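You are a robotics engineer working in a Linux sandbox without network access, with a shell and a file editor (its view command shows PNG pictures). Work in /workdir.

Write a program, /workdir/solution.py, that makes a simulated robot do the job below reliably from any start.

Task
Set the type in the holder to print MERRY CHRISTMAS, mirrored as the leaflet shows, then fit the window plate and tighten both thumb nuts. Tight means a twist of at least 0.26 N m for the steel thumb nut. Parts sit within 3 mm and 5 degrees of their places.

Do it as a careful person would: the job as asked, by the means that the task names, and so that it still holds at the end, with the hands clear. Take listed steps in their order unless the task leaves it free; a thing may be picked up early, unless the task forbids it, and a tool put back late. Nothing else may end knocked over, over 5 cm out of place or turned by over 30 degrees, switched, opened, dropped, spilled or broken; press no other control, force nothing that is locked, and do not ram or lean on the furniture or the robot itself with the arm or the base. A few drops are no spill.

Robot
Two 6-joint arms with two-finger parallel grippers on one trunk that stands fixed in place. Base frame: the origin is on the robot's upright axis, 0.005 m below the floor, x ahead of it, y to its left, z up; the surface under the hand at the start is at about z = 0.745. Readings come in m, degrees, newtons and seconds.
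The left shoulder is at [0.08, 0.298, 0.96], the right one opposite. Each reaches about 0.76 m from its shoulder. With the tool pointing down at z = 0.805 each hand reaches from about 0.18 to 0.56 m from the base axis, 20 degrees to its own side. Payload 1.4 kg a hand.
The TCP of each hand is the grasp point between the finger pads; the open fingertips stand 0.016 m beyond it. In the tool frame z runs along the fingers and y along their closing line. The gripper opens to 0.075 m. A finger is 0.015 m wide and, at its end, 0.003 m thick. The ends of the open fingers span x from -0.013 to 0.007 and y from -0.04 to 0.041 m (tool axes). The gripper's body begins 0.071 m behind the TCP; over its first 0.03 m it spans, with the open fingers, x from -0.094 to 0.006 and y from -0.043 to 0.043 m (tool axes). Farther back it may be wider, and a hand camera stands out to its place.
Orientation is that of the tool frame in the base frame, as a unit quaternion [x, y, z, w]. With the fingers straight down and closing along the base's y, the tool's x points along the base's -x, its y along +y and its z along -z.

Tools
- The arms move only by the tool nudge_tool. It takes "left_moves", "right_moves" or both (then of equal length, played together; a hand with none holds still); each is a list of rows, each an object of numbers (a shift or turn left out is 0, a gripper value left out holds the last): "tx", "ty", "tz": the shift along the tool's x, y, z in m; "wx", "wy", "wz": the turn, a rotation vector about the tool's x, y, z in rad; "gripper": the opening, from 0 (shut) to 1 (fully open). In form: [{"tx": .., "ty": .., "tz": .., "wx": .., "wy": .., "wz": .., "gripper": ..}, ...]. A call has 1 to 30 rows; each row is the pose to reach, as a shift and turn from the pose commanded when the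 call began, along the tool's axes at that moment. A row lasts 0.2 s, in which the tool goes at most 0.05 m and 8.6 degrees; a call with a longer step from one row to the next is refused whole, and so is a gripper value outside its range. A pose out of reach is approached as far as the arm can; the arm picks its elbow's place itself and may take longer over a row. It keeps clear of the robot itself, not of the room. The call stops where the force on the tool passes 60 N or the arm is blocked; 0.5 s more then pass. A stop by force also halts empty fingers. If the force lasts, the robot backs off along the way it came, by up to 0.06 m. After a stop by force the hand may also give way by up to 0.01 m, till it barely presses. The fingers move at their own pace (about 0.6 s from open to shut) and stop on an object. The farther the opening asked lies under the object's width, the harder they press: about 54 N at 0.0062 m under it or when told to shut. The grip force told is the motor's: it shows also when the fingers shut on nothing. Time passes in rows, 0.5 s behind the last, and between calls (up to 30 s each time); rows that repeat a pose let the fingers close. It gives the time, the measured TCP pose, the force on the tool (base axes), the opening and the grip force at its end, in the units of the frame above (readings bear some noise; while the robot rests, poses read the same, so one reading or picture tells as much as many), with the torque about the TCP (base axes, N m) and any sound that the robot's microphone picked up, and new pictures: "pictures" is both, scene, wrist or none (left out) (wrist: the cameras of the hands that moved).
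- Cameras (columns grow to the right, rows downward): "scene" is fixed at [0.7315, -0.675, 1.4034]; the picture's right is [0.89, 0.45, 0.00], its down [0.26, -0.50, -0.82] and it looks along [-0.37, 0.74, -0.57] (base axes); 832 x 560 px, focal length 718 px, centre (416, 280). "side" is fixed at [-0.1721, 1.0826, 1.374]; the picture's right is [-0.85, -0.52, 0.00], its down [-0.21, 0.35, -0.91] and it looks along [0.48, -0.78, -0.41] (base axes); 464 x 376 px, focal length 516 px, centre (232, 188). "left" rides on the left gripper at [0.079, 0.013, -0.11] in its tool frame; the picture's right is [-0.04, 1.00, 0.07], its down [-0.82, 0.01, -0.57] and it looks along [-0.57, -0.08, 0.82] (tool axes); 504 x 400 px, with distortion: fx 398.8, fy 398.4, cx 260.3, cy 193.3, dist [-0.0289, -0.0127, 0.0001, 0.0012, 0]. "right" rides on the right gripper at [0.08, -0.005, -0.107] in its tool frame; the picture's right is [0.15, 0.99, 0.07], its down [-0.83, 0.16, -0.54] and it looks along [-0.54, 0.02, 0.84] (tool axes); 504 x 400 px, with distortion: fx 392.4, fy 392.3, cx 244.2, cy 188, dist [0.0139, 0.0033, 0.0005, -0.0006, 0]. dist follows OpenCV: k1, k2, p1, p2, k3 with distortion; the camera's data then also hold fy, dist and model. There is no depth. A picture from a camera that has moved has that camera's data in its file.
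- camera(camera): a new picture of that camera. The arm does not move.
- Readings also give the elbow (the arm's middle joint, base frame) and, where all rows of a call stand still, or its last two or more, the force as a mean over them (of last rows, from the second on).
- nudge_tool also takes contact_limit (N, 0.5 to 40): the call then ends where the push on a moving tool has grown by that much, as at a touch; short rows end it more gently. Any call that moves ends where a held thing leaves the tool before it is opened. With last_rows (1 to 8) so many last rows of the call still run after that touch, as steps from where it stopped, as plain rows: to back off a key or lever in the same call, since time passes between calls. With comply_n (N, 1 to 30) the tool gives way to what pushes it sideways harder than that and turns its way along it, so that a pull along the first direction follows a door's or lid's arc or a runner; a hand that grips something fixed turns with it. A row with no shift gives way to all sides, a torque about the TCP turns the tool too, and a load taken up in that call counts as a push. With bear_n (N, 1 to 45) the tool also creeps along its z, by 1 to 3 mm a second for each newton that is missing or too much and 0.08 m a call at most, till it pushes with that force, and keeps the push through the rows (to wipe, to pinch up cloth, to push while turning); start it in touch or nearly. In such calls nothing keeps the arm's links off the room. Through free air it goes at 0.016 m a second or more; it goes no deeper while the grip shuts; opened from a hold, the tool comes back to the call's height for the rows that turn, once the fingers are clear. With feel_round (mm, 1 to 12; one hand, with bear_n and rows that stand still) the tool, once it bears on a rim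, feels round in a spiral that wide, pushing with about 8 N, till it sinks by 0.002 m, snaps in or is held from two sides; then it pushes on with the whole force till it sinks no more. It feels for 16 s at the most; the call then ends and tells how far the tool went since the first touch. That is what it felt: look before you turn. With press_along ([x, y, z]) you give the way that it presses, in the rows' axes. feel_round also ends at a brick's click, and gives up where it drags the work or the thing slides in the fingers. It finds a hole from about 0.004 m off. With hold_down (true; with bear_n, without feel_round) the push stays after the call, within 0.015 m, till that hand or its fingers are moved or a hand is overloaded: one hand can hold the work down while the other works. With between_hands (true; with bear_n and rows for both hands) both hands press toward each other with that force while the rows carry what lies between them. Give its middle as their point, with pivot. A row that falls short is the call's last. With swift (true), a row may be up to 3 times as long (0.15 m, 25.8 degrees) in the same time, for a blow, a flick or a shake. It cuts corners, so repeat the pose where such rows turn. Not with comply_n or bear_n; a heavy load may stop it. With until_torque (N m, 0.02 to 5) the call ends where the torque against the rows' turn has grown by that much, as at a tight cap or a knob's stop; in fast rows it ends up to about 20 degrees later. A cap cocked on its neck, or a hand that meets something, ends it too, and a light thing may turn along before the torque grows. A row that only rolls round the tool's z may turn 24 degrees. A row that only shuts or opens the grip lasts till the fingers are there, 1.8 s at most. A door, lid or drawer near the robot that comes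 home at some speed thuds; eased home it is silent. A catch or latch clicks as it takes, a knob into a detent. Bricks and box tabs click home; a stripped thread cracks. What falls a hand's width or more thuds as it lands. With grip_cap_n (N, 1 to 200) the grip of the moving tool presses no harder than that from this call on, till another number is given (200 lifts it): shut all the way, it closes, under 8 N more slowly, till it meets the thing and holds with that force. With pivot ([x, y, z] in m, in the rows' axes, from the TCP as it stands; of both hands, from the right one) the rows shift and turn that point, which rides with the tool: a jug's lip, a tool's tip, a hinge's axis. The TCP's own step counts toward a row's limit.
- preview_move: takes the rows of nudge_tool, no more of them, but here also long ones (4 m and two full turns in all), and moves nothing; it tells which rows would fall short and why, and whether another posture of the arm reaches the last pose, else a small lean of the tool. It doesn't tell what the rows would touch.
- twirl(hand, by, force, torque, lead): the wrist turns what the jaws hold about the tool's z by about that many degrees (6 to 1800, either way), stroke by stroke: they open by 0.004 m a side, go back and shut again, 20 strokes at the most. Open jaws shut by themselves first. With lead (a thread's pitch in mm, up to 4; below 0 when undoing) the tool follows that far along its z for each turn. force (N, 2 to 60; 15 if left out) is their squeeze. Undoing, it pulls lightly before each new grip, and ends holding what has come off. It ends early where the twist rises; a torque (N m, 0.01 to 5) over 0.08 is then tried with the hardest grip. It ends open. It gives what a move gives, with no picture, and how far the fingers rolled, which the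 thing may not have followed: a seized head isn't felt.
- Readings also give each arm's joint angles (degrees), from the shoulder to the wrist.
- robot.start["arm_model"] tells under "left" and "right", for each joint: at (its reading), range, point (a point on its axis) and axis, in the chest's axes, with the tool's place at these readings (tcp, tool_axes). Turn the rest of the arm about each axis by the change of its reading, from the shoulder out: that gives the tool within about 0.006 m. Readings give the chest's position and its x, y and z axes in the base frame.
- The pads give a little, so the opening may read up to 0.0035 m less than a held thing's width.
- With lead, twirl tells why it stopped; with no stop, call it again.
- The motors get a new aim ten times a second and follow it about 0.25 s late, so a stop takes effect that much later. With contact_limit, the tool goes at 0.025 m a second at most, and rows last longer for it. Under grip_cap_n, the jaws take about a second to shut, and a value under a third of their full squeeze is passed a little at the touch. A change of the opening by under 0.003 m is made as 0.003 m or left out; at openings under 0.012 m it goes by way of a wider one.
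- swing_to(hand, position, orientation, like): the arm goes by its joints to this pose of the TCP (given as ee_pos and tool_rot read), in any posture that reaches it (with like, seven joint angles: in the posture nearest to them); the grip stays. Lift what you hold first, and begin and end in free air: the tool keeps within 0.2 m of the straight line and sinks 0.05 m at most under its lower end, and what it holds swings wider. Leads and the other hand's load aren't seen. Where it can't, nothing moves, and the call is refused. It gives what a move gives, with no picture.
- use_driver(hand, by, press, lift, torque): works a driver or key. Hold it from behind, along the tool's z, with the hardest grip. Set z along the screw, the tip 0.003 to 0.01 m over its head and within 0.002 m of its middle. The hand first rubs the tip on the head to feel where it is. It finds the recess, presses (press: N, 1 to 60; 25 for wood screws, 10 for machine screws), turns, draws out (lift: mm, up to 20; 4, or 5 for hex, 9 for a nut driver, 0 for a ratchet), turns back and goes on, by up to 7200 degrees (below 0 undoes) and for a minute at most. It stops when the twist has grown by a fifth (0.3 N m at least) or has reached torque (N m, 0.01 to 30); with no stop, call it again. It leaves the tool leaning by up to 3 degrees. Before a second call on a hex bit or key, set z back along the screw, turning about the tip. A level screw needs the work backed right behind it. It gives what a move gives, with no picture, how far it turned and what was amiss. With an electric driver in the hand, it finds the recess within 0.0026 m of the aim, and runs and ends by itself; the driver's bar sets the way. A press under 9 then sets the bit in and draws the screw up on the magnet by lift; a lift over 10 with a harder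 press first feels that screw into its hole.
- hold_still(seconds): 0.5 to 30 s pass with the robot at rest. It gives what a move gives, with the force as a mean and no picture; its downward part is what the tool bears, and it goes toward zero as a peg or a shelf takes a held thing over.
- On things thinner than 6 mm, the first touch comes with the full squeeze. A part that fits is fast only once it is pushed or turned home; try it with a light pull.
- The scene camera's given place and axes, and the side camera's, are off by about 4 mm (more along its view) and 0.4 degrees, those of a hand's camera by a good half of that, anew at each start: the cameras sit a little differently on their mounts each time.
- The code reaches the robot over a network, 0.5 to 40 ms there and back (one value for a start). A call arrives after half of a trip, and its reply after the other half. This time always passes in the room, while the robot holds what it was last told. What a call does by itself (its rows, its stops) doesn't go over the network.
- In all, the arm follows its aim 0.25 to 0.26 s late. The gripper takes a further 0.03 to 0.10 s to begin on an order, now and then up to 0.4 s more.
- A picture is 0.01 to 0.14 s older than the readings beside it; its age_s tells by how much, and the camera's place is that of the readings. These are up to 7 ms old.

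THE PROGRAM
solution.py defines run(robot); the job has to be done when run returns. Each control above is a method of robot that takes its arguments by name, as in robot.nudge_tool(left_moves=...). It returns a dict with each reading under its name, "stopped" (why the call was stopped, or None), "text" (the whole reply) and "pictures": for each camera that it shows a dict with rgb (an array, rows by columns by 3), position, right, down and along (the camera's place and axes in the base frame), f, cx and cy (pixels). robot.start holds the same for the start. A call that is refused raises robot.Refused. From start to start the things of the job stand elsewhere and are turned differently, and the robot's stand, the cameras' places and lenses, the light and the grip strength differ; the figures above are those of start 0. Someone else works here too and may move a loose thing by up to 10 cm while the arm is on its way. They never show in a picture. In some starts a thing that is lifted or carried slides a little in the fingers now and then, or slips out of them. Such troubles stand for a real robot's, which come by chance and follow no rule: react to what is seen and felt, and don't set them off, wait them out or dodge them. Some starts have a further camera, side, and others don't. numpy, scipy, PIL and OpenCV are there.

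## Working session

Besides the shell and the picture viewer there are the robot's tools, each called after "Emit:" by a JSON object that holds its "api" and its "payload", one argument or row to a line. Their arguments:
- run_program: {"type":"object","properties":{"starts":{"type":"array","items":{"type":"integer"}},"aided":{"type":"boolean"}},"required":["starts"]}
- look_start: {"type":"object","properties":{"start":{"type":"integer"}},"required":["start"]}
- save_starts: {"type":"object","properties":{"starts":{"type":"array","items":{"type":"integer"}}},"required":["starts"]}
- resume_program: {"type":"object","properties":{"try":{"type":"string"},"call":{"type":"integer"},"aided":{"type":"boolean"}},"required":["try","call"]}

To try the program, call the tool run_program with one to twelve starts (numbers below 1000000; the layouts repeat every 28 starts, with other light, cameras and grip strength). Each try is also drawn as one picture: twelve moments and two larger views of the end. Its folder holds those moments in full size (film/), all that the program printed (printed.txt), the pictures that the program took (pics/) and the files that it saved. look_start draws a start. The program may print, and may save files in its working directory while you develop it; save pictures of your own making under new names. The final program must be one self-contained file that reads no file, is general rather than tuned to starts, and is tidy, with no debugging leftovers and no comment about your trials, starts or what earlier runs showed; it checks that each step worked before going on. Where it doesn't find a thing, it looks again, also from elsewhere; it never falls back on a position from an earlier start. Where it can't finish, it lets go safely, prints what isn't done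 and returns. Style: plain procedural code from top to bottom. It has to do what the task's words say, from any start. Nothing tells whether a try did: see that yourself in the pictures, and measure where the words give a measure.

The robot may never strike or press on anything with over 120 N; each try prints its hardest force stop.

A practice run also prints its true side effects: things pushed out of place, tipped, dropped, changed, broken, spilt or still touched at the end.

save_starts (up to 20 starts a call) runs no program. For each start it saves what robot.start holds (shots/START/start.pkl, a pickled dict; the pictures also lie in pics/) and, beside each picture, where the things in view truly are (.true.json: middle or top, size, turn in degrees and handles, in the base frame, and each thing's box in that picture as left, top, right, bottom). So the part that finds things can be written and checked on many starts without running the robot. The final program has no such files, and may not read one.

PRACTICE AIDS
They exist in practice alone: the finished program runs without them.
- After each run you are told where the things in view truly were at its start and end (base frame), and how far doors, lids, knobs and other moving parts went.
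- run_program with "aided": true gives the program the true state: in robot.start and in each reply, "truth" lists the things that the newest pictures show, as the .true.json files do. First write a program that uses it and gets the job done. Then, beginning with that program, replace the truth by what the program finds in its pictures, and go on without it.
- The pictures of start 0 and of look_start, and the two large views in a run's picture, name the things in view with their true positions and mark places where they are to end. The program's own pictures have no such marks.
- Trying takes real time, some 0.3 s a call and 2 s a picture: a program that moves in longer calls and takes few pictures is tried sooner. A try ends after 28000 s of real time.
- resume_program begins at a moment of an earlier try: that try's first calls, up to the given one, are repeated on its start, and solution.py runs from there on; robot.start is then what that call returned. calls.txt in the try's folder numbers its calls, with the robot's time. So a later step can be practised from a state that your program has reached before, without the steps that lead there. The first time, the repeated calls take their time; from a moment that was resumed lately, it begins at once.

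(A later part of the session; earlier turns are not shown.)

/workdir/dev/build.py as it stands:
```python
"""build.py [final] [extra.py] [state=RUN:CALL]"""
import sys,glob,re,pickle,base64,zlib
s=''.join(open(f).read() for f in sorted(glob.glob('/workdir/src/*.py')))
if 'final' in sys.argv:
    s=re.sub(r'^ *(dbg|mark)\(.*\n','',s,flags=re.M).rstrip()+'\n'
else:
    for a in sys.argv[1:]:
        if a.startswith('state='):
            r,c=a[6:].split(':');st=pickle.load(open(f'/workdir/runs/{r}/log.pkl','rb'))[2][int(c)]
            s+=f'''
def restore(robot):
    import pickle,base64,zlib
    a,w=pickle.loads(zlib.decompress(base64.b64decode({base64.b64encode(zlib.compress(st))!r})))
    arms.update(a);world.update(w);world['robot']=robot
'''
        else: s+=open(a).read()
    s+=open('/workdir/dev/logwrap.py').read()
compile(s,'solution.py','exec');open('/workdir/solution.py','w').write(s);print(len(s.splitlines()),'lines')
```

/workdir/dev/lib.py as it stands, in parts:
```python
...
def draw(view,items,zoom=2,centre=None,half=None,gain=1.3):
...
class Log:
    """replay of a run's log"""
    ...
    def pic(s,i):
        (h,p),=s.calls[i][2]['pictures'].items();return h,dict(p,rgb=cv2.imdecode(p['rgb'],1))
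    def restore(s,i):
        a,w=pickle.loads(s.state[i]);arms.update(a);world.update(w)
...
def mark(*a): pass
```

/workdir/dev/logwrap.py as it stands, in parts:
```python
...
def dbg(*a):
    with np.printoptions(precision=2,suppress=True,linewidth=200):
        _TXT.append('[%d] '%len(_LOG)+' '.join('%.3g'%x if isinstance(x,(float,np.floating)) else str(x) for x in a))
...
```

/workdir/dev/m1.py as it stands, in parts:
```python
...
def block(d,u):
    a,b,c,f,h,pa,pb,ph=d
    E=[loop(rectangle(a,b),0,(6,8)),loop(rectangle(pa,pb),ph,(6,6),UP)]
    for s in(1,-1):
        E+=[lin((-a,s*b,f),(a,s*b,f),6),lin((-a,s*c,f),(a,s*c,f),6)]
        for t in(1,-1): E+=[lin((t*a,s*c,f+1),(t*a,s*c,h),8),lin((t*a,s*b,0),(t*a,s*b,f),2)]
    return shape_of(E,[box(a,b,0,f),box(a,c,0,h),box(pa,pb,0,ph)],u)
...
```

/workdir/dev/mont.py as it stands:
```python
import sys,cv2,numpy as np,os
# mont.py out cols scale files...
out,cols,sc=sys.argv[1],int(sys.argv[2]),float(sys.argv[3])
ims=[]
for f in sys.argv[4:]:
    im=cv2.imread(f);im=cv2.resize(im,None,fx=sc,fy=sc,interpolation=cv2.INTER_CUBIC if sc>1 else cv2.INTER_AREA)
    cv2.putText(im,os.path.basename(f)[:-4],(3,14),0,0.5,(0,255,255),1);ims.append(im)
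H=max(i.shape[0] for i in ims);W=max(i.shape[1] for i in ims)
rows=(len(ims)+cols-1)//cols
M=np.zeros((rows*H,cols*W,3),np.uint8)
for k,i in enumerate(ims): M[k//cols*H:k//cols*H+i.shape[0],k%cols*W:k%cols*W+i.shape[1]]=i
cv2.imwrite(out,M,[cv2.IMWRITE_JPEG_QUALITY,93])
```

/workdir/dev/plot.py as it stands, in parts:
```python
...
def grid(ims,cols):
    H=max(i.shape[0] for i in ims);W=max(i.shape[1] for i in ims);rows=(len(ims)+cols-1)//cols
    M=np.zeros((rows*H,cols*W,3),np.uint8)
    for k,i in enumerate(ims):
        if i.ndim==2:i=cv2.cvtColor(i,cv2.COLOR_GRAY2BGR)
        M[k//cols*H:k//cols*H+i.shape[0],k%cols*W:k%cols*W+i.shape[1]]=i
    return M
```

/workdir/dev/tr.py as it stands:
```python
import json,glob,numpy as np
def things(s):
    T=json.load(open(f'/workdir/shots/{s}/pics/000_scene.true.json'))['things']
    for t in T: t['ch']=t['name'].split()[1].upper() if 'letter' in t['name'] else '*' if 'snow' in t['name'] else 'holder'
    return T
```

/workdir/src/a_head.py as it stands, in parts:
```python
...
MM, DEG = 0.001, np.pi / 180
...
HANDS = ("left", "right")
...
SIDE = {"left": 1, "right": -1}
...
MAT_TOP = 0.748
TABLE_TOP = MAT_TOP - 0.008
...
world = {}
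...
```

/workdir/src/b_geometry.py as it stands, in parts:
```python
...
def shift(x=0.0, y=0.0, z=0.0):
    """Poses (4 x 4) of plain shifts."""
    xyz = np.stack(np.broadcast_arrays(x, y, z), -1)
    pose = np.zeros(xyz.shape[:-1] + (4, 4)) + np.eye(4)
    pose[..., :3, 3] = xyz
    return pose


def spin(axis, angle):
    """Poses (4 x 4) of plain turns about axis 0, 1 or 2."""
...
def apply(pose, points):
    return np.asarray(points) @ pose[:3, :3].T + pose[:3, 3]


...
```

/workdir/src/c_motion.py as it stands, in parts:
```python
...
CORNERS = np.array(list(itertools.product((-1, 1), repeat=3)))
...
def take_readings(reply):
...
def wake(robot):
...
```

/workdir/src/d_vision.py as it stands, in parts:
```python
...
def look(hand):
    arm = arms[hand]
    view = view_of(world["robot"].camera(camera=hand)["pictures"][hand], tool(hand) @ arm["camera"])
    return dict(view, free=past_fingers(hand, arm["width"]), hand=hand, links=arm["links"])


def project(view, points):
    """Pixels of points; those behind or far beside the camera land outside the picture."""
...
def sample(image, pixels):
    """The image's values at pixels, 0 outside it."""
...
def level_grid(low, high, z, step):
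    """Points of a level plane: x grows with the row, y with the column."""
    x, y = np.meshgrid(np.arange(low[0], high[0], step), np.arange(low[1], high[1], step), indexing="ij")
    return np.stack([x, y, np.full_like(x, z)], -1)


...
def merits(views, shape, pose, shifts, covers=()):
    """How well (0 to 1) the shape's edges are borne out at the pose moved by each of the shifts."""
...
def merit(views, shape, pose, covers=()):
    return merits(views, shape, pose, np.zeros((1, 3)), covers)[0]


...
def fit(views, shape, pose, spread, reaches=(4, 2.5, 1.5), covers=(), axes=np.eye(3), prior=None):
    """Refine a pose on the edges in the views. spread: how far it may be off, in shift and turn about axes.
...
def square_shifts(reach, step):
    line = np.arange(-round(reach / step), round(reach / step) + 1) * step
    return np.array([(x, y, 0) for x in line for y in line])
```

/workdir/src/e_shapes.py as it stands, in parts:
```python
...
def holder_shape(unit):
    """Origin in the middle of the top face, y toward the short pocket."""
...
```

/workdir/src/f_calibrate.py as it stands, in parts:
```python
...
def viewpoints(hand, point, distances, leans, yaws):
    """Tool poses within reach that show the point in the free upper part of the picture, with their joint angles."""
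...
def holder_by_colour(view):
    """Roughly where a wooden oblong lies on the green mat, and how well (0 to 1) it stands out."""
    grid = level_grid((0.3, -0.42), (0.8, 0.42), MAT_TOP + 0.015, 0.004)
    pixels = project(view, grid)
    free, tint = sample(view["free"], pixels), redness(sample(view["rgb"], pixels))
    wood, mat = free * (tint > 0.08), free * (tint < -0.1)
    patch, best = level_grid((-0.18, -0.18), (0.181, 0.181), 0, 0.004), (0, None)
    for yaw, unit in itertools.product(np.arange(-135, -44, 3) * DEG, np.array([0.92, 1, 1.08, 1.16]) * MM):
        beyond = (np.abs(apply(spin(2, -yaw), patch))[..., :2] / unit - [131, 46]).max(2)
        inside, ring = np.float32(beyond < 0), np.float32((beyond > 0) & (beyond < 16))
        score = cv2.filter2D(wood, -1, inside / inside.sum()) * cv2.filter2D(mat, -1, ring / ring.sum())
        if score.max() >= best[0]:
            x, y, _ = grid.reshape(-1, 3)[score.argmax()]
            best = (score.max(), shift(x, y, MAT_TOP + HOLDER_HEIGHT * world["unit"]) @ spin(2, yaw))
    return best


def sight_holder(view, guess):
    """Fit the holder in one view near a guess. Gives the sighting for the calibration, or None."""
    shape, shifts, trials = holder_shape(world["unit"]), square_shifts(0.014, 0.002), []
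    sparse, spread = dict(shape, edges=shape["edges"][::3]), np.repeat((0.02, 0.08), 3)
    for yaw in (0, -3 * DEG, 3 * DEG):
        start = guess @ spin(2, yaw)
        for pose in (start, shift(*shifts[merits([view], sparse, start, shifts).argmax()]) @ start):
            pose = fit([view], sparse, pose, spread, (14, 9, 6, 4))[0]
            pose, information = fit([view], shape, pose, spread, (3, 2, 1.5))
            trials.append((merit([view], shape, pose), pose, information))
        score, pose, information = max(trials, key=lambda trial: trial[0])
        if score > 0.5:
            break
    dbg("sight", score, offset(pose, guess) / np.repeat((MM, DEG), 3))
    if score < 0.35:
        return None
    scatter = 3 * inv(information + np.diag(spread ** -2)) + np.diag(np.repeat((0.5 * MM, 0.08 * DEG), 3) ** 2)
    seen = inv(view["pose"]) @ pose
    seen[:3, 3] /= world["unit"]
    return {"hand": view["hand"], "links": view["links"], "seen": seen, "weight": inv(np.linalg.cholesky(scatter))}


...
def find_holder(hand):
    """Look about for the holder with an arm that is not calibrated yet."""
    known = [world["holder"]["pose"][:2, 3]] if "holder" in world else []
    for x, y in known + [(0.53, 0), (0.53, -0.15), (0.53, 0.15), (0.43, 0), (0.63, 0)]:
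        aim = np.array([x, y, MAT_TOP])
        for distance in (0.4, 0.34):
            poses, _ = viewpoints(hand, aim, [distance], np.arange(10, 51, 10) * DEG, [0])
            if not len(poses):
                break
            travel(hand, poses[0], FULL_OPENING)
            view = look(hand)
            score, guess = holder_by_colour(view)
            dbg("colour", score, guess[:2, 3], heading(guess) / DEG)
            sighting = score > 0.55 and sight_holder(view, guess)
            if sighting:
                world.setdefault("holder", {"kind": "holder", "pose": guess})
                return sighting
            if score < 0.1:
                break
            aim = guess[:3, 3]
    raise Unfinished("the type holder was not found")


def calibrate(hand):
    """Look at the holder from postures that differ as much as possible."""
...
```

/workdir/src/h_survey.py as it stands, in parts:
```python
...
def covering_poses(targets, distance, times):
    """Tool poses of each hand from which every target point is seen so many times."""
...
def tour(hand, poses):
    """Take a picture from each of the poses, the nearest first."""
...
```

Emit:
{"api": "run_program", "payload": {
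  "starts": [0,2,5,13,15,20,21,24]
}}

```text
start 0: the program ran to its end; ended at 172 s after 106 calls; force stops 0; side effects: none; picture: runs/009_start0/film.png
truly, at the start (base frame, m): wooden type holder middle [0.527, 0.102, 0.771], turned -88.0 degrees; snowflake type block middle [0.42, -0.08, 0.759], turned -87.0 degrees; letter m type block middle [0.528, 0.399, 0.767], turned -105.0 degrees; letter e type block middle [0.695, 0.358, 0.763], turned -103.0 degrees; letter r type block middle [0.44, 0.468, 0.763], turned -25.0 degrees; letter r type block middle [0.518, -0.101, 0.767], turned 28.0 degrees; letter y type block middle [0.417, 0.232, 0.767], turned 169.0 degrees; snowflake type block middle [0.449, 0.024, 0.767], turned -116.0 degrees; letter c type block middle [0.59, -0.167, 0.767], turned -131.0 degrees; letter h type block middle [0.491, -0.065, 0.767], turned -107.0 degrees; letter r type block middle [0.427, 0.077, 0.767], turned 3.0 degrees; letter i type block middle [0.362, 0.049, 0.759], turned 135.0 degrees; letter s type block middle [0.321, 0.115, 0.759], turned 134.0 degrees; letter t type block middle [0.383, -0.128, 0.759], turned -110.0 degrees; letter m type block middle [0.357, 0.361, 0.759], turned -171.0 degrees; letter a type block middle [0.678, -0.041, 0.767], turned 6.0 degrees
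truly, at the end (base frame, m): wooden type holder middle [0.527, 0.102, 0.771], turned -88.0 degrees; snowflake type block middle [0.42, -0.08, 0.759], turned -87.0 degrees; letter m type block middle [0.528, 0.399, 0.767], turned -105.0 degrees; letter e type block middle [0.695, 0.358, 0.763], turned -103.0 degrees; letter r type block middle [0.44, 0.468, 0.763], turned -25.0 degrees; letter r type block middle [0.518, -0.101, 0.767], turned 28.0 degrees; letter y type block middle [0.417, 0.232, 0.767], turned 169.0 degrees; snowflake type block middle [0.449, 0.024, 0.767], turned -116.0 degrees; letter c type block middle [0.59, -0.167, 0.767], turned -131.0 degrees; letter h type block middle [0.491, -0.065, 0.767], turned -107.0 degrees; letter r type block middle [0.427, 0.077, 0.767], turned 3.0 degrees; letter i type block middle [0.362, 0.049, 0.759], turned 135.0 degrees; letter s type block middle [0.321, 0.115, 0.759], turned 134.0 degrees; letter t type block middle [0.383, -0.128, 0.759], turned -110.0 degrees; letter m type block middle [0.357, 0.361, 0.759], turned -171.0 degrees; letter a type block middle [0.678, -0.041, 0.767], turned 6.0 degrees
real 112 cpu 10

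start 2: the program ran to its end; ended at 166 s after 102 calls; force stops 0; side effects: none; picture: runs/009_start2/film.png
truly, at the start (base frame, m): wooden type holder middle [0.534, 0.074, 0.774], turned -94.0 degrees; snowflake type block middle [0.378, 0.43, 0.762], turned 29.0 degrees; letter m type block middle [0.332, -0.057, 0.762], turned -74.0 degrees; letter e type block middle [0.712, 0.269, 0.755], turned 3.0 degrees; letter r type block middle [0.581, 0.386, 0.769], turned 2.0 degrees; letter r type block middle [0.623, -0.065, 0.769], turned 177.0 degrees; letter y type block middle [0.345, 0.128, 0.762], turned -128.0 degrees; snowflake type block middle [0.344, 0.253, 0.755], turned -128.0 degrees; letter c type block middle [0.45, 0.046, 0.769], turned -168.0 degrees; letter h type block middle [0.337, -0.192, 0.762], turned 52.0 degrees; letter r type block middle [0.373, 0.03, 0.762], turned 76.0 degrees; letter i type block middle [0.362, -0.126, 0.762], turned -155.0 degrees; letter s type block middle [0.363, 0.222, 0.765], turned 91.0 degrees; letter t type block middle [0.568, -0.258, 0.755], turned -51.0 degrees; letter m type block middle [0.313, 0.309, 0.762], turned -30.0 degrees; letter a type block middle [0.42, 0.125, 0.769], turned 173.0 degrees
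truly, at the end (base frame, m): wooden type holder middle [0.534, 0.074, 0.774], turned -94.0 degrees; snowflake type block middle [0.378, 0.43, 0.762], turned 29.0 degrees; letter m type block middle [0.332, -0.057, 0.762], turned -74.0 degrees; letter e type block middle [0.712, 0.269, 0.755], turned 3.0 degrees; letter r type block middle [0.581, 0.386, 0.769], turned 2.0 degrees; letter r type block middle [0.623, -0.065, 0.769], turned 177.0 degrees; letter y type block middle [0.345, 0.128, 0.762], turned -128.0 degrees; snowflake type block middle [0.344, 0.253, 0.755], turned -128.0 degrees; letter c type block middle [0.45, 0.046, 0.769], turned -168.0 degrees; letter h type block middle [0.337, -0.192, 0.762], turned 52.0 degrees; letter r type block middle [0.373, 0.03, 0.762], turned 76.0 degrees; letter i type block middle [0.362, -0.126, 0.762], turned -155.0 degrees; letter s type block middle [0.363, 0.222, 0.765], turned 91.0 degrees; letter t type block middle [0.568, -0.258, 0.755], turned -51.0 degrees; letter m type block middle [0.313, 0.309, 0.762], turned -30.0 degrees; letter a type block middle [0.42, 0.125, 0.769], turned 173.0 degrees
real 108 cpu 10

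start 5: the program ran to its end; ended at 189 s after 124 calls; force stops 0; side effects: none; picture: runs/009_start5/film.png
truly, at the start (base frame, m): wooden type holder middle [0.6, -0.038, 0.766], turned -76.0 degrees; snowflake type block middle [0.61, 0.182, 0.761], turned -76.0 degrees; letter m type block middle [0.439, -0.39, 0.754], turned -60.0 degrees; letter e type block middle [0.567, 0.272, 0.761], turned -81.0 degrees; letter r type block middle [0.457, 0.007, 0.761], turned -160.0 degrees; letter r type block middle [0.414, -0.153, 0.754], turned -21.0 degrees; letter y type block middle [0.473, -0.41, 0.748], turned -180.0 degrees; snowflake type block middle [0.481, 0.215, 0.761], turned 142.0 degrees; letter c type block middle [0.428, 0.28, 0.761], turned -127.0 degrees; letter h type block middle [0.698, -0.264, 0.761], turned -154.0 degrees; letter r type block middle [0.478, 0.315, 0.748], turned -26.0 degrees; letter i type block middle [0.353, -0.181, 0.754], turned -44.0 degrees; letter s type block middle [0.364, 0.12, 0.754], turned 33.0 degrees; letter t type block middle [0.699, -0.317, 0.761], turned 5.0 degrees; letter m type block middle [0.355, -0.023, 0.754], turned 150.0 degrees; letter a type block middle [0.512, -0.087, 0.761], turned -132.0 degrees
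truly, at the end (base frame, m): wooden type holder middle [0.6, -0.038, 0.766], turned -76.0 degrees; snowflake type block middle [0.61, 0.182, 0.761], turned -76.0 degrees; letter m type block middle [0.439, -0.39, 0.754], turned -60.0 degrees; letter e type block middle [0.567, 0.272, 0.761], turned -81.0 degrees; letter r type block middle [0.457, 0.007, 0.761], turned -160.0 degrees; letter r type block middle [0.414, -0.153, 0.754], turned -21.0 degrees; letter y type block middle [0.473, -0.41, 0.748], turned -180.0 degrees; snowflake type block middle [0.481, 0.215, 0.761], turned 142.0 degrees; letter c type block middle [0.428, 0.28, 0.761], turned -127.0 degrees; letter h type block middle [0.698, -0.264, 0.761], turned -154.0 degrees; letter r type block middle [0.478, 0.315, 0.748], turned -26.0 degrees; letter i type block middle [0.353, -0.181, 0.754], turned -44.0 degrees; letter s type block middle [0.364, 0.12, 0.754], turned 33.0 degrees; letter t type block middle [0.699, -0.317, 0.761], turned 5.0 degrees; letter m type block middle [0.355, -0.023, 0.754], turned 150.0 degrees; letter a type block middle [0.512, -0.087, 0.761], turned -132.0 degrees
real 123 cpu 10

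start 13: the program ran to its end; ended at 32 s after 23 calls; force stops 0; side effects: none; picture: runs/009_start13/film.png
truly, at the start (base frame, m): wooden type holder middle [0.51, 0.087, 0.771], turned -80.0 degrees; snowflake type block middle [0.46, 0.291, 0.766], turned 51.0 degrees; letter m type block middle [0.362, -0.037, 0.758], turned -103.0 degrees; letter e type block middle [0.476, -0.19, 0.766], turned 60.0 degrees; letter r type block middle [0.357, 0.412, 0.758], turned -41.0 degrees; letter r type block middle [0.411, -0.159, 0.761], turned -53.0 degrees; letter y type block middle [0.368, 0.283, 0.766], turned 8.0 degrees; snowflake type block middle [0.309, 0.127, 0.758], turned 178.0 degrees; letter c type block middle [0.495, -0.242, 0.766], turned -5.0 degrees; letter h type block middle [0.493, -0.121, 0.766], turned -171.0 degrees; letter r type block middle [0.427, 0.119, 0.766], turned 56.0 degrees; letter i type block middle [0.44, 0.023, 0.766], turned -148.0 degrees; letter s type block middle [0.447, -0.056, 0.766], turned 143.0 degrees; letter t type block middle [0.68, -0.086, 0.766], turned 106.0 degrees; letter m type block middle [0.427, 0.428, 0.758], turned 6.0 degrees; letter a type block middle [0.547, 0.371, 0.766], turned -49.0 degrees
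truly, at the end (base frame, m): wooden type holder middle [0.51, 0.087, 0.771], turned -80.0 degrees; snowflake type block middle [0.46, 0.291, 0.766], turned 51.0 degrees; letter m type block middle [0.362, -0.037, 0.758], turned -103.0 degrees; letter e type block middle [0.476, -0.19, 0.766], turned 60.0 degrees; letter r type block middle [0.357, 0.412, 0.758], turned -41.0 degrees; letter r type block middle [0.411, -0.159, 0.761], turned -53.0 degrees; letter y type block middle [0.368, 0.283, 0.766], turned 8.0 degrees; snowflake type block middle [0.309, 0.127, 0.758], turned 178.0 degrees; letter c type block middle [0.495, -0.242, 0.766], turned -5.0 degrees; letter h type block middle [0.493, -0.121, 0.766], turned -171.0 degrees; letter r type block middle [0.427, 0.119, 0.766], turned 56.0 degrees; letter i type block middle [0.44, 0.023, 0.766], turned -148.0 degrees; letter s type block middle [0.447, -0.056, 0.766], turned 143.0 degrees; letter t type block middle [0.68, -0.086, 0.766], turned 106.0 degrees; letter m type block middle [0.427, 0.428, 0.758], turned 6.0 degrees; letter a type block middle [0.547, 0.371, 0.766], turned -49.0 degrees
^^^
  File "solution.py", line 716, in calibrate
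    world["sightings"].append(find_holder(hand))
                              ~~~~~~~~~~~^^^^^^
  File "solution.py", line 710, in find_holder
    raise Unfinished("the type holder was not found")
<run_path>.Unfinished: the type holder was not found

real 24 cpu 5

start 15: the program ran to its end; ended at 182 s after 112 calls; force stops 0; side effects: none; picture: runs/009_start15/film.png
truly, at the start (base frame, m): wooden type holder middle [0.464, 0.126, 0.77], turned -70.0 degrees; snowflake type block middle [0.351, 0.092, 0.759], turned -73.0 degrees; letter m type block middle [0.348, -0.186, 0.759], turned -117.0 degrees; letter e type block middle [0.653, 0.337, 0.756], turned 89.0 degrees; letter r type block middle [0.396, 0.114, 0.766], turned -95.0 degrees; letter r type block middle [0.449, 0.364, 0.766], turned 116.0 degrees; letter y type block middle [0.472, -0.055, 0.766], turned 138.0 degrees; snowflake type block middle [0.547, -0.025, 0.766], turned -178.0 degrees; letter c type block middle [0.516, -0.203, 0.766], turned 2.0 degrees; letter h type block middle [0.322, -0.145, 0.759], turned -152.0 degrees; letter r type block middle [0.357, 0.055, 0.759], turned -107.0 degrees; letter i type block middle [0.459, -0.251, 0.759], turned -140.0 degrees; letter s type block middle [0.332, 0.153, 0.759], turned 72.0 degrees; letter t type block middle [0.383, 0.43, 0.766], turned -76.0 degrees; letter m type block middle [0.208, 0.24, 0.759], turned -169.0 degrees; letter a type block middle [0.628, -0.109, 0.766], turned 173.0 degrees
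truly, at the end (base frame, m): wooden type holder middle [0.464, 0.126, 0.77], turned -70.0 degrees; snowflake type block middle [0.351, 0.092, 0.759], turned -73.0 degrees; letter m type block middle [0.348, -0.186, 0.759], turned -117.0 degrees; letter e type block middle [0.653, 0.337, 0.756], turned 89.0 degrees; letter r type block middle [0.396, 0.114, 0.766], turned -95.0 degrees; letter r type block middle [0.449, 0.364, 0.766], turned 116.0 degrees; letter y type block middle [0.472, -0.055, 0.766], turned 138.0 degrees; snowflake type block middle [0.547, -0.025, 0.766], turned -178.0 degrees; letter c type block middle [0.516, -0.203, 0.766], turned 2.0 degrees; letter h type block middle [0.322, -0.145, 0.759], turned -152.0 degrees; letter r type block middle [0.357, 0.055, 0.759], turned -107.0 degrees; letter i type block middle [0.459, -0.251, 0.759], turned -140.0 degrees; letter s type block middle [0.332, 0.153, 0.759], turned 72.0 degrees; letter t type block middle [0.383, 0.43, 0.766], turned -76.0 degrees; letter m type block middle [0.208, 0.24, 0.759], turned -169.0 degrees; letter a type block middle [0.628, -0.109, 0.766], turned 173.0 degrees
real 118 cpu 11

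start 20: the program ran to its end; ended at 188 s after 119 calls; force stops 0; side effects: none; picture: runs/009_start20/film.png
truly, at the start (base frame, m): wooden type holder middle [0.566, -0.152, 0.77], turned -98.0 degrees; snowflake type block middle [0.417, 0.015, 0.752], turned -14.0 degrees; letter m type block middle [0.392, -0.256, 0.754], turned -112.0 degrees; letter e type block middle [0.672, 0.092, 0.766], turned -110.0 degrees; letter r type block middle [0.36, 0.149, 0.758], turned 80.0 degrees; letter r type block middle [0.399, -0.491, 0.758], turned -139.0 degrees; letter y type block middle [0.535, -0.338, 0.766], turned -153.0 degrees; snowflake type block middle [0.44, 0.152, 0.758], turned -95.0 degrees; letter c type block middle [0.462, -0.095, 0.766], turned 103.0 degrees; letter h type block middle [0.479, -0.389, 0.766], turned 5.0 degrees; letter r type block middle [0.534, 0.163, 0.766], turned 158.0 degrees; letter i type block middle [0.349, -0.143, 0.758], turned 148.0 degrees; letter s type block middle [0.394, -0.038, 0.758], turned 163.0 degrees; letter t type block middle [0.392, -0.203, 0.758], turned 23.0 degrees; letter m type block middle [0.657, -0.426, 0.766], turned -169.0 degrees; letter a type block middle [0.745, 0.128, 0.766], turned 34.0 degrees
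truly, at the end (base frame, m): wooden type holder middle [0.566, -0.152, 0.77], turned -98.0 degrees; snowflake type block middle [0.417, 0.015, 0.752], turned -14.0 degrees; letter m type block middle [0.392, -0.256, 0.754], turned -112.0 degrees; letter e type block middle [0.672, 0.092, 0.766], turned -110.0 degrees; letter r type block middle [0.36, 0.149, 0.758], turned 80.0 degrees; letter r type block middle [0.399, -0.491, 0.758], turned -139.0 degrees; letter y type block middle [0.535, -0.338, 0.766], turned -153.0 degrees; snowflake type block middle [0.44, 0.152, 0.758], turned -95.0 degrees; letter c type block middle [0.462, -0.095, 0.766], turned 103.0 degrees; letter h type block middle [0.479, -0.389, 0.766], turned 5.0 degrees; letter r type block middle [0.534, 0.163, 0.766], turned 158.0 degrees; letter i type block middle [0.349, -0.143, 0.758], turned 148.0 degrees; letter s type block middle [0.394, -0.038, 0.758], turned 163.0 degrees; letter t type block middle [0.392, -0.203, 0.758], turned 23.0 degrees; letter m type block middle [0.657, -0.426, 0.766], turned -169.0 degrees; letter a type block middle [0.745, 0.128, 0.766], turned 34.0 degrees
real 119 cpu 9

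start 21: the program ran to its end; ended at 176 s after 109 calls; force stops 0; side effects: none; picture: runs/009_start21/film.png
truly, at the start (base frame, m): wooden type holder middle [0.542, -0.008, 0.76], turned -76.0 degrees; snowflake type block middle [0.332, 0.225, 0.748], turned -140.0 degrees; letter m type block middle [0.48, -0.168, 0.756], turned 128.0 degrees; letter e type block middle [0.474, 0.202, 0.756], turned -173.0 degrees; letter r type block middle [0.334, -0.004, 0.748], turned -157.0 degrees; letter r type block middle [0.465, -0.23, 0.742], turned 40.0 degrees; letter y type block middle [0.735, -0.225, 0.756], turned 34.0 degrees; snowflake type block middle [0.374, -0.052, 0.748], turned -3.0 degrees; letter c type block middle [0.555, 0.244, 0.756], turned -153.0 degrees; letter h type block middle [0.538, -0.402, 0.745], turned -169.0 degrees; letter r type block middle [0.389, 0.022, 0.745], turned -67.0 degrees; letter i type block middle [0.35, -0.099, 0.748], turned 101.0 degrees; letter s type block middle [0.281, 0.081, 0.748], turned 159.0 degrees; letter t type block middle [0.42, -0.119, 0.745], turned 113.0 degrees; letter m type block middle [0.55, 0.154, 0.756], turned -163.0 degrees; letter a type block middle [0.55, -0.33, 0.756], turned 73.0 degrees
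truly, at the end (base frame, m): wooden type holder middle [0.542, -0.008, 0.76], turned -76.0 degrees; snowflake type block middle [0.332, 0.225, 0.748], turned -140.0 degrees; letter m type block middle [0.48, -0.168, 0.756], turned 128.0 degrees; letter e type block middle [0.474, 0.202, 0.756], turned -173.0 degrees; letter r type block middle [0.334, -0.004, 0.748], turned -157.0 degrees; letter r type block middle [0.465, -0.23, 0.742], turned 40.0 degrees; letter y type block middle [0.735, -0.225, 0.756], turned 34.0 degrees; snowflake type block middle [0.374, -0.052, 0.748], turned -3.0 degrees; letter c type block middle [0.555, 0.244, 0.756], turned -153.0 degrees; letter h type block middle [0.538, -0.402, 0.745], turned -169.0 degrees; letter r type block middle [0.389, 0.022, 0.745], turned -67.0 degrees; letter i type block middle [0.35, -0.099, 0.748], turned 101.0 degrees; letter s type block middle [0.281, 0.081, 0.748], turned 159.0 degrees; letter t type block middle [0.42, -0.119, 0.745], turned 113.0 degrees; letter m type block middle [0.55, 0.154, 0.756], turned -163.0 degrees; letter a type block middle [0.55, -0.33, 0.756], turned 73.0 degrees
real 114 cpu 10

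start 24: the program ran to its end; ended at 179 s after 112 calls; force stops 0; side effects: none; picture: runs/009_start24/film.png
truly, at the start (base frame, m): wooden type holder middle [0.517, -0.001, 0.766], turned -97.0 degrees; snowflake type block middle [0.585, 0.161, 0.761], turned -39.0 degrees; letter m type block middle [0.357, 0.083, 0.754], turned 35.0 degrees; letter e type block middle [0.621, -0.291, 0.761], turned 119.0 degrees; letter r type block middle [0.394, 0.048, 0.747], turned 29.0 degrees; letter r type block middle [0.406, -0.383, 0.75], turned -19.0 degrees; letter y type block middle [0.355, -0.355, 0.754], turned -36.0 degrees; snowflake type block middle [0.77, 0.216, 0.761], turned -41.0 degrees; letter c type block middle [0.489, 0.268, 0.761], turned 72.0 degrees; letter h type block middle [0.442, -0.177, 0.761], turned 4.0 degrees; letter r type block middle [0.441, -0.002, 0.761], turned -15.0 degrees; letter i type block middle [0.591, 0.245, 0.761], turned -16.0 degrees; letter s type block middle [0.361, -0.249, 0.761], turned 167.0 degrees; letter t type block middle [0.486, -0.24, 0.761], turned 147.0 degrees; letter m type block middle [0.494, 0.358, 0.754], turned 79.0 degrees; letter a type block middle [0.458, 0.16, 0.761], turned -175.0 degrees
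truly, at the end (base frame, m): wooden type holder middle [0.517, -0.001, 0.766], turned -97.0 degrees; snowflake type block middle [0.585, 0.161, 0.761], turned -39.0 degrees; letter m type block middle [0.357, 0.083, 0.754], turned 35.0 degrees; letter e type block middle [0.621, -0.291, 0.761], turned 119.0 degrees; letter r type block middle [0.394, 0.048, 0.747], turned 29.0 degrees; letter r type block middle [0.406, -0.383, 0.75], turned -19.0 degrees; letter y type block middle [0.355, -0.355, 0.754], turned -36.0 degrees; snowflake type block middle [0.77, 0.216, 0.761], turned -41.0 degrees; letter c type block middle [0.489, 0.268, 0.761], turned 72.0 degrees; letter h type block middle [0.442, -0.177, 0.761], turned 4.0 degrees; letter r type block middle [0.441, -0.002, 0.761], turned -15.0 degrees; letter i type block middle [0.591, 0.245, 0.761], turned -16.0 degrees; letter s type block middle [0.361, -0.249, 0.761], turned 167.0 degrees; letter t type block middle [0.486, -0.24, 0.761], turned 147.0 degrees; letter m type block middle [0.494, 0.358, 0.754], turned 79.0 degrees; letter a type block middle [0.458, 0.16, 0.761], turned -175.0 degrees
real 114 cpu 9
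```

```bash
cd /workdir && for s in 0 2 5 15 20 21 24; do echo == $s $(python -c "
import sys;sys.path.insert(0,'dev')
from tr import *
print(things($s)[0]['size'][0]/.26)"); grep -h "sight" runs/009_start$s/dbg.txt | awk '{printf "%.2f ",$3}'; echo; grep -A1 calibrated runs/009_start$s/dbg.txt | tail -2 | head -1; done; cat runs/009_start13/dbg.txt | head -12; python dev/mont.py v/a.jpg 3 1 $(ls runs/009_start13/pics/*left.png | sed -n 2,4p)
```

```text
== 0 0.9653846153846154
0.44 0.45 0.51 0.67 0.60 0.71 0.57 0.42 0.37 0.52 0.73 0.69 0.71 0.71 0.66 0.71 0.69 0.72 0.71 0.68 
[46] calibrated right [13.93 10.03  6.84  6.44  4.17  2.51  8.34 18.92 15.4  10.73  7.89  3.19  3.15  4.72  0.95  1.96  3.22  2.14  3.07  2.73] 0.952 
== 2 1.0653846153846154
0.71 0.71 0.65 0.67 0.67 0.73 0.72 0.69 0.69 0.69 0.72 0.73 0.69 0.67 0.71 0.68 0.68 0.74 0.69 0.72 
[46] calibrated right [2.82 3.01 1.08 2.68 1.01 1.76 2.7  2.46 1.24 1.96 4.57 3.25 3.11 1.56 3.54 3.3  3.05 7.64 4.45 4.15] 1.06 
== 5 1.0384615384615385
0.72 0.72 0.70 0.69 0.69 0.67 0.75 0.70 0.71 0.69 0.69 0.73 0.67 0.69 0.72 0.70 0.67 0.73 0.75 0.69 
[52] calibrated right [4.53 3.86 2.99 2.87 2.28 1.81 3.97 1.48 1.79 1.52 2.66 1.71 1.15 2.95 2.13 6.25 1.75 3.22 3.02 2.07] 1.04 
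== 15 0.9423076923076923
0.76 0.71 0.67 0.77 0.64 0.66 0.72 0.69 0.74 0.71 0.71 0.68 0.74 0.76 0.71 0.68 0.72 0.69 0.73 0.69 
[54] calibrated right [3.48 1.43 2.49 3.21 1.87 1.12 0.95 2.15 1.92 1.71 4.06 2.25 4.33 2.07 2.21 3.71 2.31 1.6  3.03 2.  ] 0.94 
== 20 0.9576923076923076
0.68 0.69 0.65 0.67 0.66 0.66 0.67 0.67 0.70 0.70 0.75 0.71 0.75 0.66 0.72 0.62 0.69 0.74 0.75 0.67 
[47] calibrated right [1.35 2.55 2.59 2.55 2.71 0.87 2.48 2.59 1.52 0.5  2.25 1.72 1.94 1.82 1.63 2.42 2.06 2.95 1.55 1.71] 0.959 
== 21 0.9884615384615385
0.74 0.72 0.68 0.76 0.67 0.76 0.76 0.74 0.76 0.67 0.69 0.71 0.67 0.70 0.66 0.73 0.63 0.73 0.61 0.69 
[45] calibrated right [1.7  1.89 2.31 1.83 4.25 2.72 4.8  2.8  1.47 2.36 2.86 2.25 1.32 3.1  0.95 3.9  1.29 3.06 1.35 1.52] 0.988 
== 24 1.0538461538461539
0.70 0.71 0.77 0.66 0.73 0.72 0.67 0.72 0.72 0.71 0.73 0.72 0.67 0.70 0.69 0.75 0.72 0.68 0.74 0.71 
[47] calibrated right [1.81 2.38 3.84 1.4  3.27 1.68 0.81 1.32 1.6  0.72 2.91 2.92 3.39 2.78 2.14 6.8  2.69 2.56 2.62 3.29] 1.05 
[5] colour 0.471 [0.52 0.09] -78
[7] colour 0.502 [0.51 0.08] -78
[9] colour 0.342 [ 0.52 -0.03] -96
[11] colour 0.443 [0.52 0.06] -81
[13] colour 0.506 [0.51 0.09] -78
[15] colour 0.522 [0.51 0.09] -78
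[17] colour 0.522 [0.51 0.1 ] -78
[19] colour 0.515 [0.51 0.08] -78
[21] colour 0.279 [ 0.64 -0.22] -66
[23] colour 0.272 [ 0.62 -0.24] -84
[23] Traceback (most recent call last):
  File "solution.py", line 810, in run
```

View /workdir/v/a.jpg

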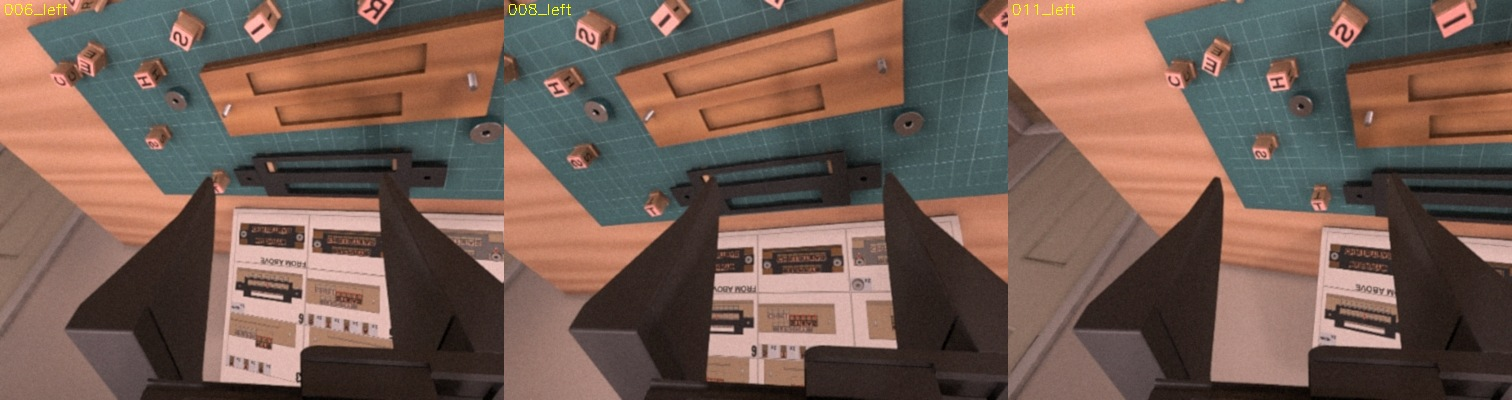

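```bash
cd /workdir && cat >> dev/lib.py <<'E'
class Stub:
    def __init__(s,L): s.L=L;s.start=dict(L.start,pictures={k:dict(p,rgb=cv2.imdecode(p['rgb'],1)) for k,p in L.start['pictures'].items()})
    def swing_to(s,**k): return s.start
    hold_still=nudge_tool=swing_to
    def camera(s,camera): return {'pictures':dict([s.L.pic(s.i)])}
def views(L,lo=0,hi=10**9):
    R=world['robot']=Stub(L)
    for i,(n,k,r) in enumerate(L.calls[:hi]):
        if i<lo-12 or isinstance(r,str): continue
        if 'left_ee_pos' in r: take_readings(r)
        if n=='camera' and i>=lo and k['camera'] in HANDS: R.i=i;yield dict(look(k['camera']),i=i)
E
cat > dev/f5.py <<'E'
from lib import *
L=Log('009_start0');wake(Stub(L));ims=[]
for v in views(L,0,12):
    sc,g=holder_by_colour(v);S=sight_holder(v,g);print(v['i'],sc)
    p=S['seen'].copy() if S else np.eye(4);p[:3,3]*=world['unit'];v['rgb']=v['rgb']+25*(1-v['free'][...,None]);ims.append(draw(v,[(holder_shape(world['unit']),v['pose']@p)],1.5))
cv2.imwrite('../v/a.jpg',grid(ims[:2],2))
E
cd dev; python f5.py
```

```text
sight 0.438 [ 21.63  -7.2  -25.45  -0.45   2.04  -0.76]
4 0.6121408
sight 0.731 [ 14.86  -3.14 -24.22  -0.21   2.01   2.46]
6 0.68634105
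sight 0.69 [ 33.26 -10.22 -23.43  -0.36   2.34   1.8 ]
8 0.59293866
sight 0.0865 [  5.18 -11.19  -3.44   0.66  -7.05  -4.2 ]
10 0.32093555
```

View /workdir/v/a.jpg

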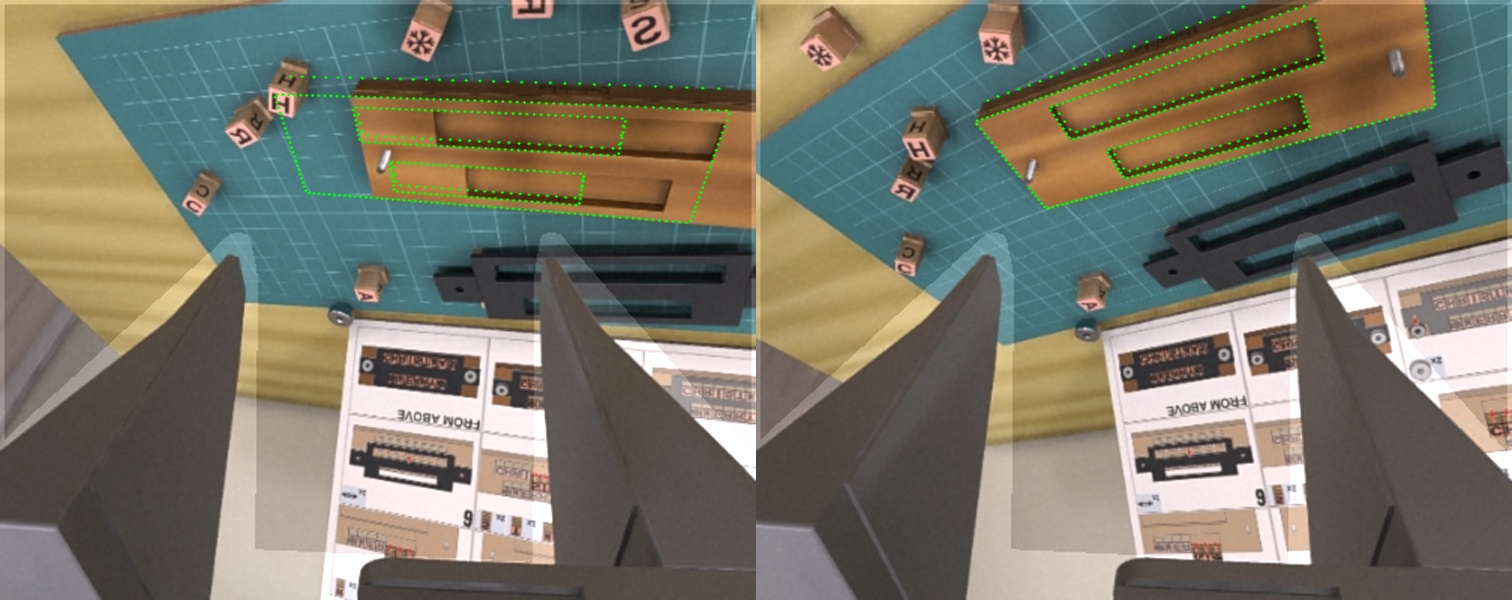

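```bash
cd /workdir && python - <<'E'
p='/workdir/src/f_calibrate.py';s=open(p).read()
s=s.replace('''    wood, mat = free * (tint > 0.08), free * (tint < -0.1)
''','''    greenest = np.percentile(tint, 5)
    wood, mat = free * (tint > greenest + 0.22), free * (tint < greenest + 0.12)
''')
s=s.replace('''            pose = fit([view], sparse, pose, spread, (14, 9, 6, 4))[0]
''','''            pose = fit([view], sparse, pose, spread, (14, 9, 6, 4))[0]
            slides = np.arange(-0.07, 0.07, 0.001)[:, None] * pose[:3, 0]
            pose = shift(*slides[merits([view], shape, pose, slides).argmax()]) @ pose
''').replace("spread, (3, 2, 1.5))","spread, (4, 2.5, 1.5))").replace("if score > 0.5:","if score > 0.6:").replace("if score < 0.35:","if score < 0.53:").replace("score > 0.55 and","score > 0.5 and")
open(p,'w').write(s)
E
cat >> dev/lib.py <<'E'
def truth(s):
    """true things in the calibrated frame (start state)"""
    T=things(s);H=T[0];u=H['size'][0]/260;Z=world['holder']['pose']@inv(shift(*H['centre'][:2],H['foot_top_z'][0]+19.5*u)@spin(2,H['yaw']*DEG))
    for t in T: t['pose']=Z@shift(*t['centre'][:2],t['foot_top_z'][0])@spin(2,t['yaw']*DEG);t['mid']=apply(Z,t['centre'])
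    return T[1:]
E
cat > dev/f7.py <<'E'
from lib import *
import m1
A={};B={}
a,b=np.meshgrid(np.arange(-11,11.01,.125),np.arange(11,-11.01,-.125))
for s in(2,5,15,20,21,24):
    L=Log(f'009_start{s}');L.restore(max(L.state));V=list(views(L));u=world['unit'];sh=m1.block([8.5,12.5,9.4,5.7,26.5,8.25,9.3,27.8],u);Z={h:[] for h in HANDS}
    for t in truth(s):
        if t['tilt']>2: continue
        p0=t['pose'];p0[2,3]=MAT_TOP if p0[2,3]>MAT_TOP-.004 else TABLE_TOP
        for h in HANDS:
            W=[v for v in V if v['hand']==h and norm(p0[:3,3]-v['pose'][:3,3])<.38 and sample(v['free'],project(v,p0[:3,3]+CORNERS*.015+[0,0,.015])).min()>.99]
            if len(W)<2: continue
            S=square_shifts(.007,.0007);p=shift(*S[merits(W,sh,p0,S).argmax()])@p0;p,I=fit(W,sh,p,[.01,.01,.01,.001,.001,.02],(3,2,1.5))
            if np.sqrt(inv(I[:3,:3])[2,2])<.0004: Z[h].append((p[2,3]-p0[2,3])*1000)
            for v in W:
                if norm(p0[:3,3]-v['pose'][:3,3])>.31: continue
                q=fit([v],sh,p,[.002,.002,.0001,.001,.001,.005],(2,1.5))[0]
                if merit([v],sh,q)<.4: continue
                im=sample(v['rgb'],project(v,apply(q,np.stack([a,b,0*a+28.5],-1)*u)));A.setdefault(t['ch'],[]).append(im/np.percentile(im[30:-30,30:-30,0],85)*220)
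                e=apply(inv(q),v['pose'][:3,3]);e/=norm(e)
                for k,P,c in(('f',[a,0*a-9.4,b+16],-e[1]),('b',[-a,0*a+9.4,b+16],e[1])):
                    if c>.25: im=sample(v['rgb'],project(v,apply(q,np.stack(P,-1)*u)));B.setdefault(k+t['ch'],[]).append(im/np.percentile(im[30:-30,30:-30,0],85)*220)
    print(s,{h:np.round(z,1) for h,z in Z.items()})
ims=[]
for D in(A,B):
  for k in sorted(D):
    im=np.mean(D[k],0).clip(0,255).astype(np.uint8)[...,::-1].copy();im[8::40]=im[8::40]*.7+[0,60,0];im[:,8::40]=im[:,8::40]*.7+[0,60,0];cv2.putText(im,f'{k} {len(D[k])}',(2,12),0,.45,(255,255,255));ims.append(im)
cv2.imwrite('../v/a.jpg',grid(ims,8));pickle.dump(({k:np.mean(v,0) for k,v in A.items()},{k:np.mean(v,0) for k,v in B.items()}),open('glyphs.pkl','wb'))
E
cd dev; time python f7.py
```

```text
2 {'left': array([ 0.3, -0.8, -1.1,  1.2, -2.6,  0.3]), 'right': array([2.6, 4.3])}
5 {'left': array([ 2.5,  2.4,  3.4,  1.2,  1.3, -1.3]), 'right': array([1.5, 2.9])}
15 {'left': array([ 0.4,  0.2, -4. ,  2.5,  0.9,  1.4]), 'right': array([-3.5,  1.6,  1. ,  2.6])}
20 {'left': array([-1.6,  1.4,  1.6,  2.2]), 'right': array([ 1.5,  0.6, -1.2])}
21 {'left': array([ 4.7,  1.2,  0.8, -0.2]), 'right': array([1.7, 1.8])}
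24 {'left': array([-1.9, -0.6,  0.6,  2.1]), 'right': array([3.9, 0.5, 1.8])}
real	0m6.369s
user	0m5.509s
sys	0m0.694s
```

View /workdir/v/a.jpg

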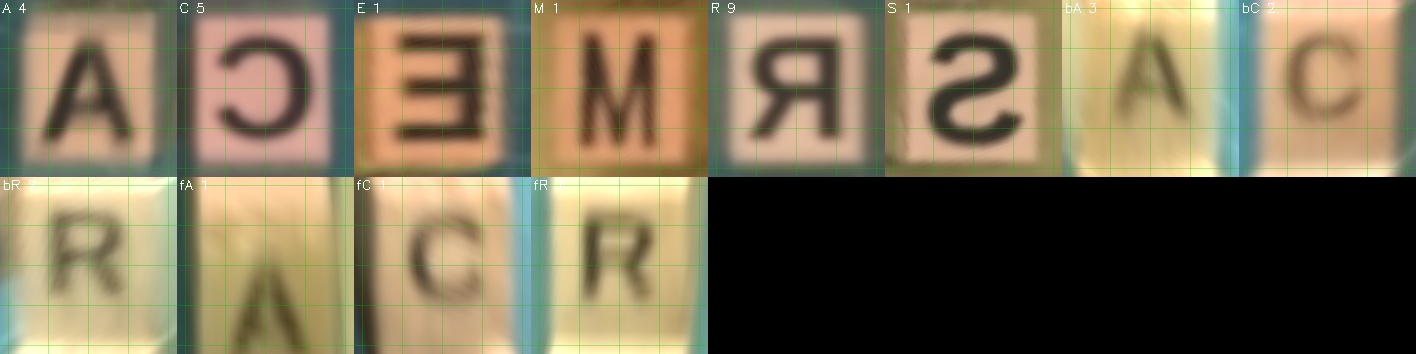

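```bash
cd /workdir && cat > dev/e2.py <<'E'
def run(robot):
    wake(robot)
    for h in HANDS: calibrate(h);mark('cal')
    world['back']=world['holder']['pose'][0,3]+.19
    G=level_grid((0.18,-0.52),(world['back']+.03,0.521),MAT_TOP+.01,.04).reshape(-1,3)
    P=covering_poses(G,.31,2);dbg({h:len(p) for h,p in P.items()})
    for h in HANDS[::-1]:
        for v in tour(h,P[h]): pass
    mark('survey')
    T=robot.start['truth'];T=T['things'] if isinstance(T,dict) else T;H=T[0]
    Z=world['holder']['pose']@inv(shift(*H['centre'])@spin(2,H['yaw']*DEG))
    for h in HANDS:
        P=[]
        for t in T[1:]:
            c=apply(Z,t['centre'])
            if c[1]*SIDE[h]<0: continue
            for yaw in((0,) if t['tilt']<3 else(-80,0,80)):
                p=viewpoints(h,c,[.21,.24],np.array([0,10,20,30,40])*DEG,[yaw*DEG])[0]
                if len(p): P.append(p[0])
        for v in tour(h,P): pass
    mark('close')
E
python dev/build.py dev/e2.py
```

```text
828 lines
```

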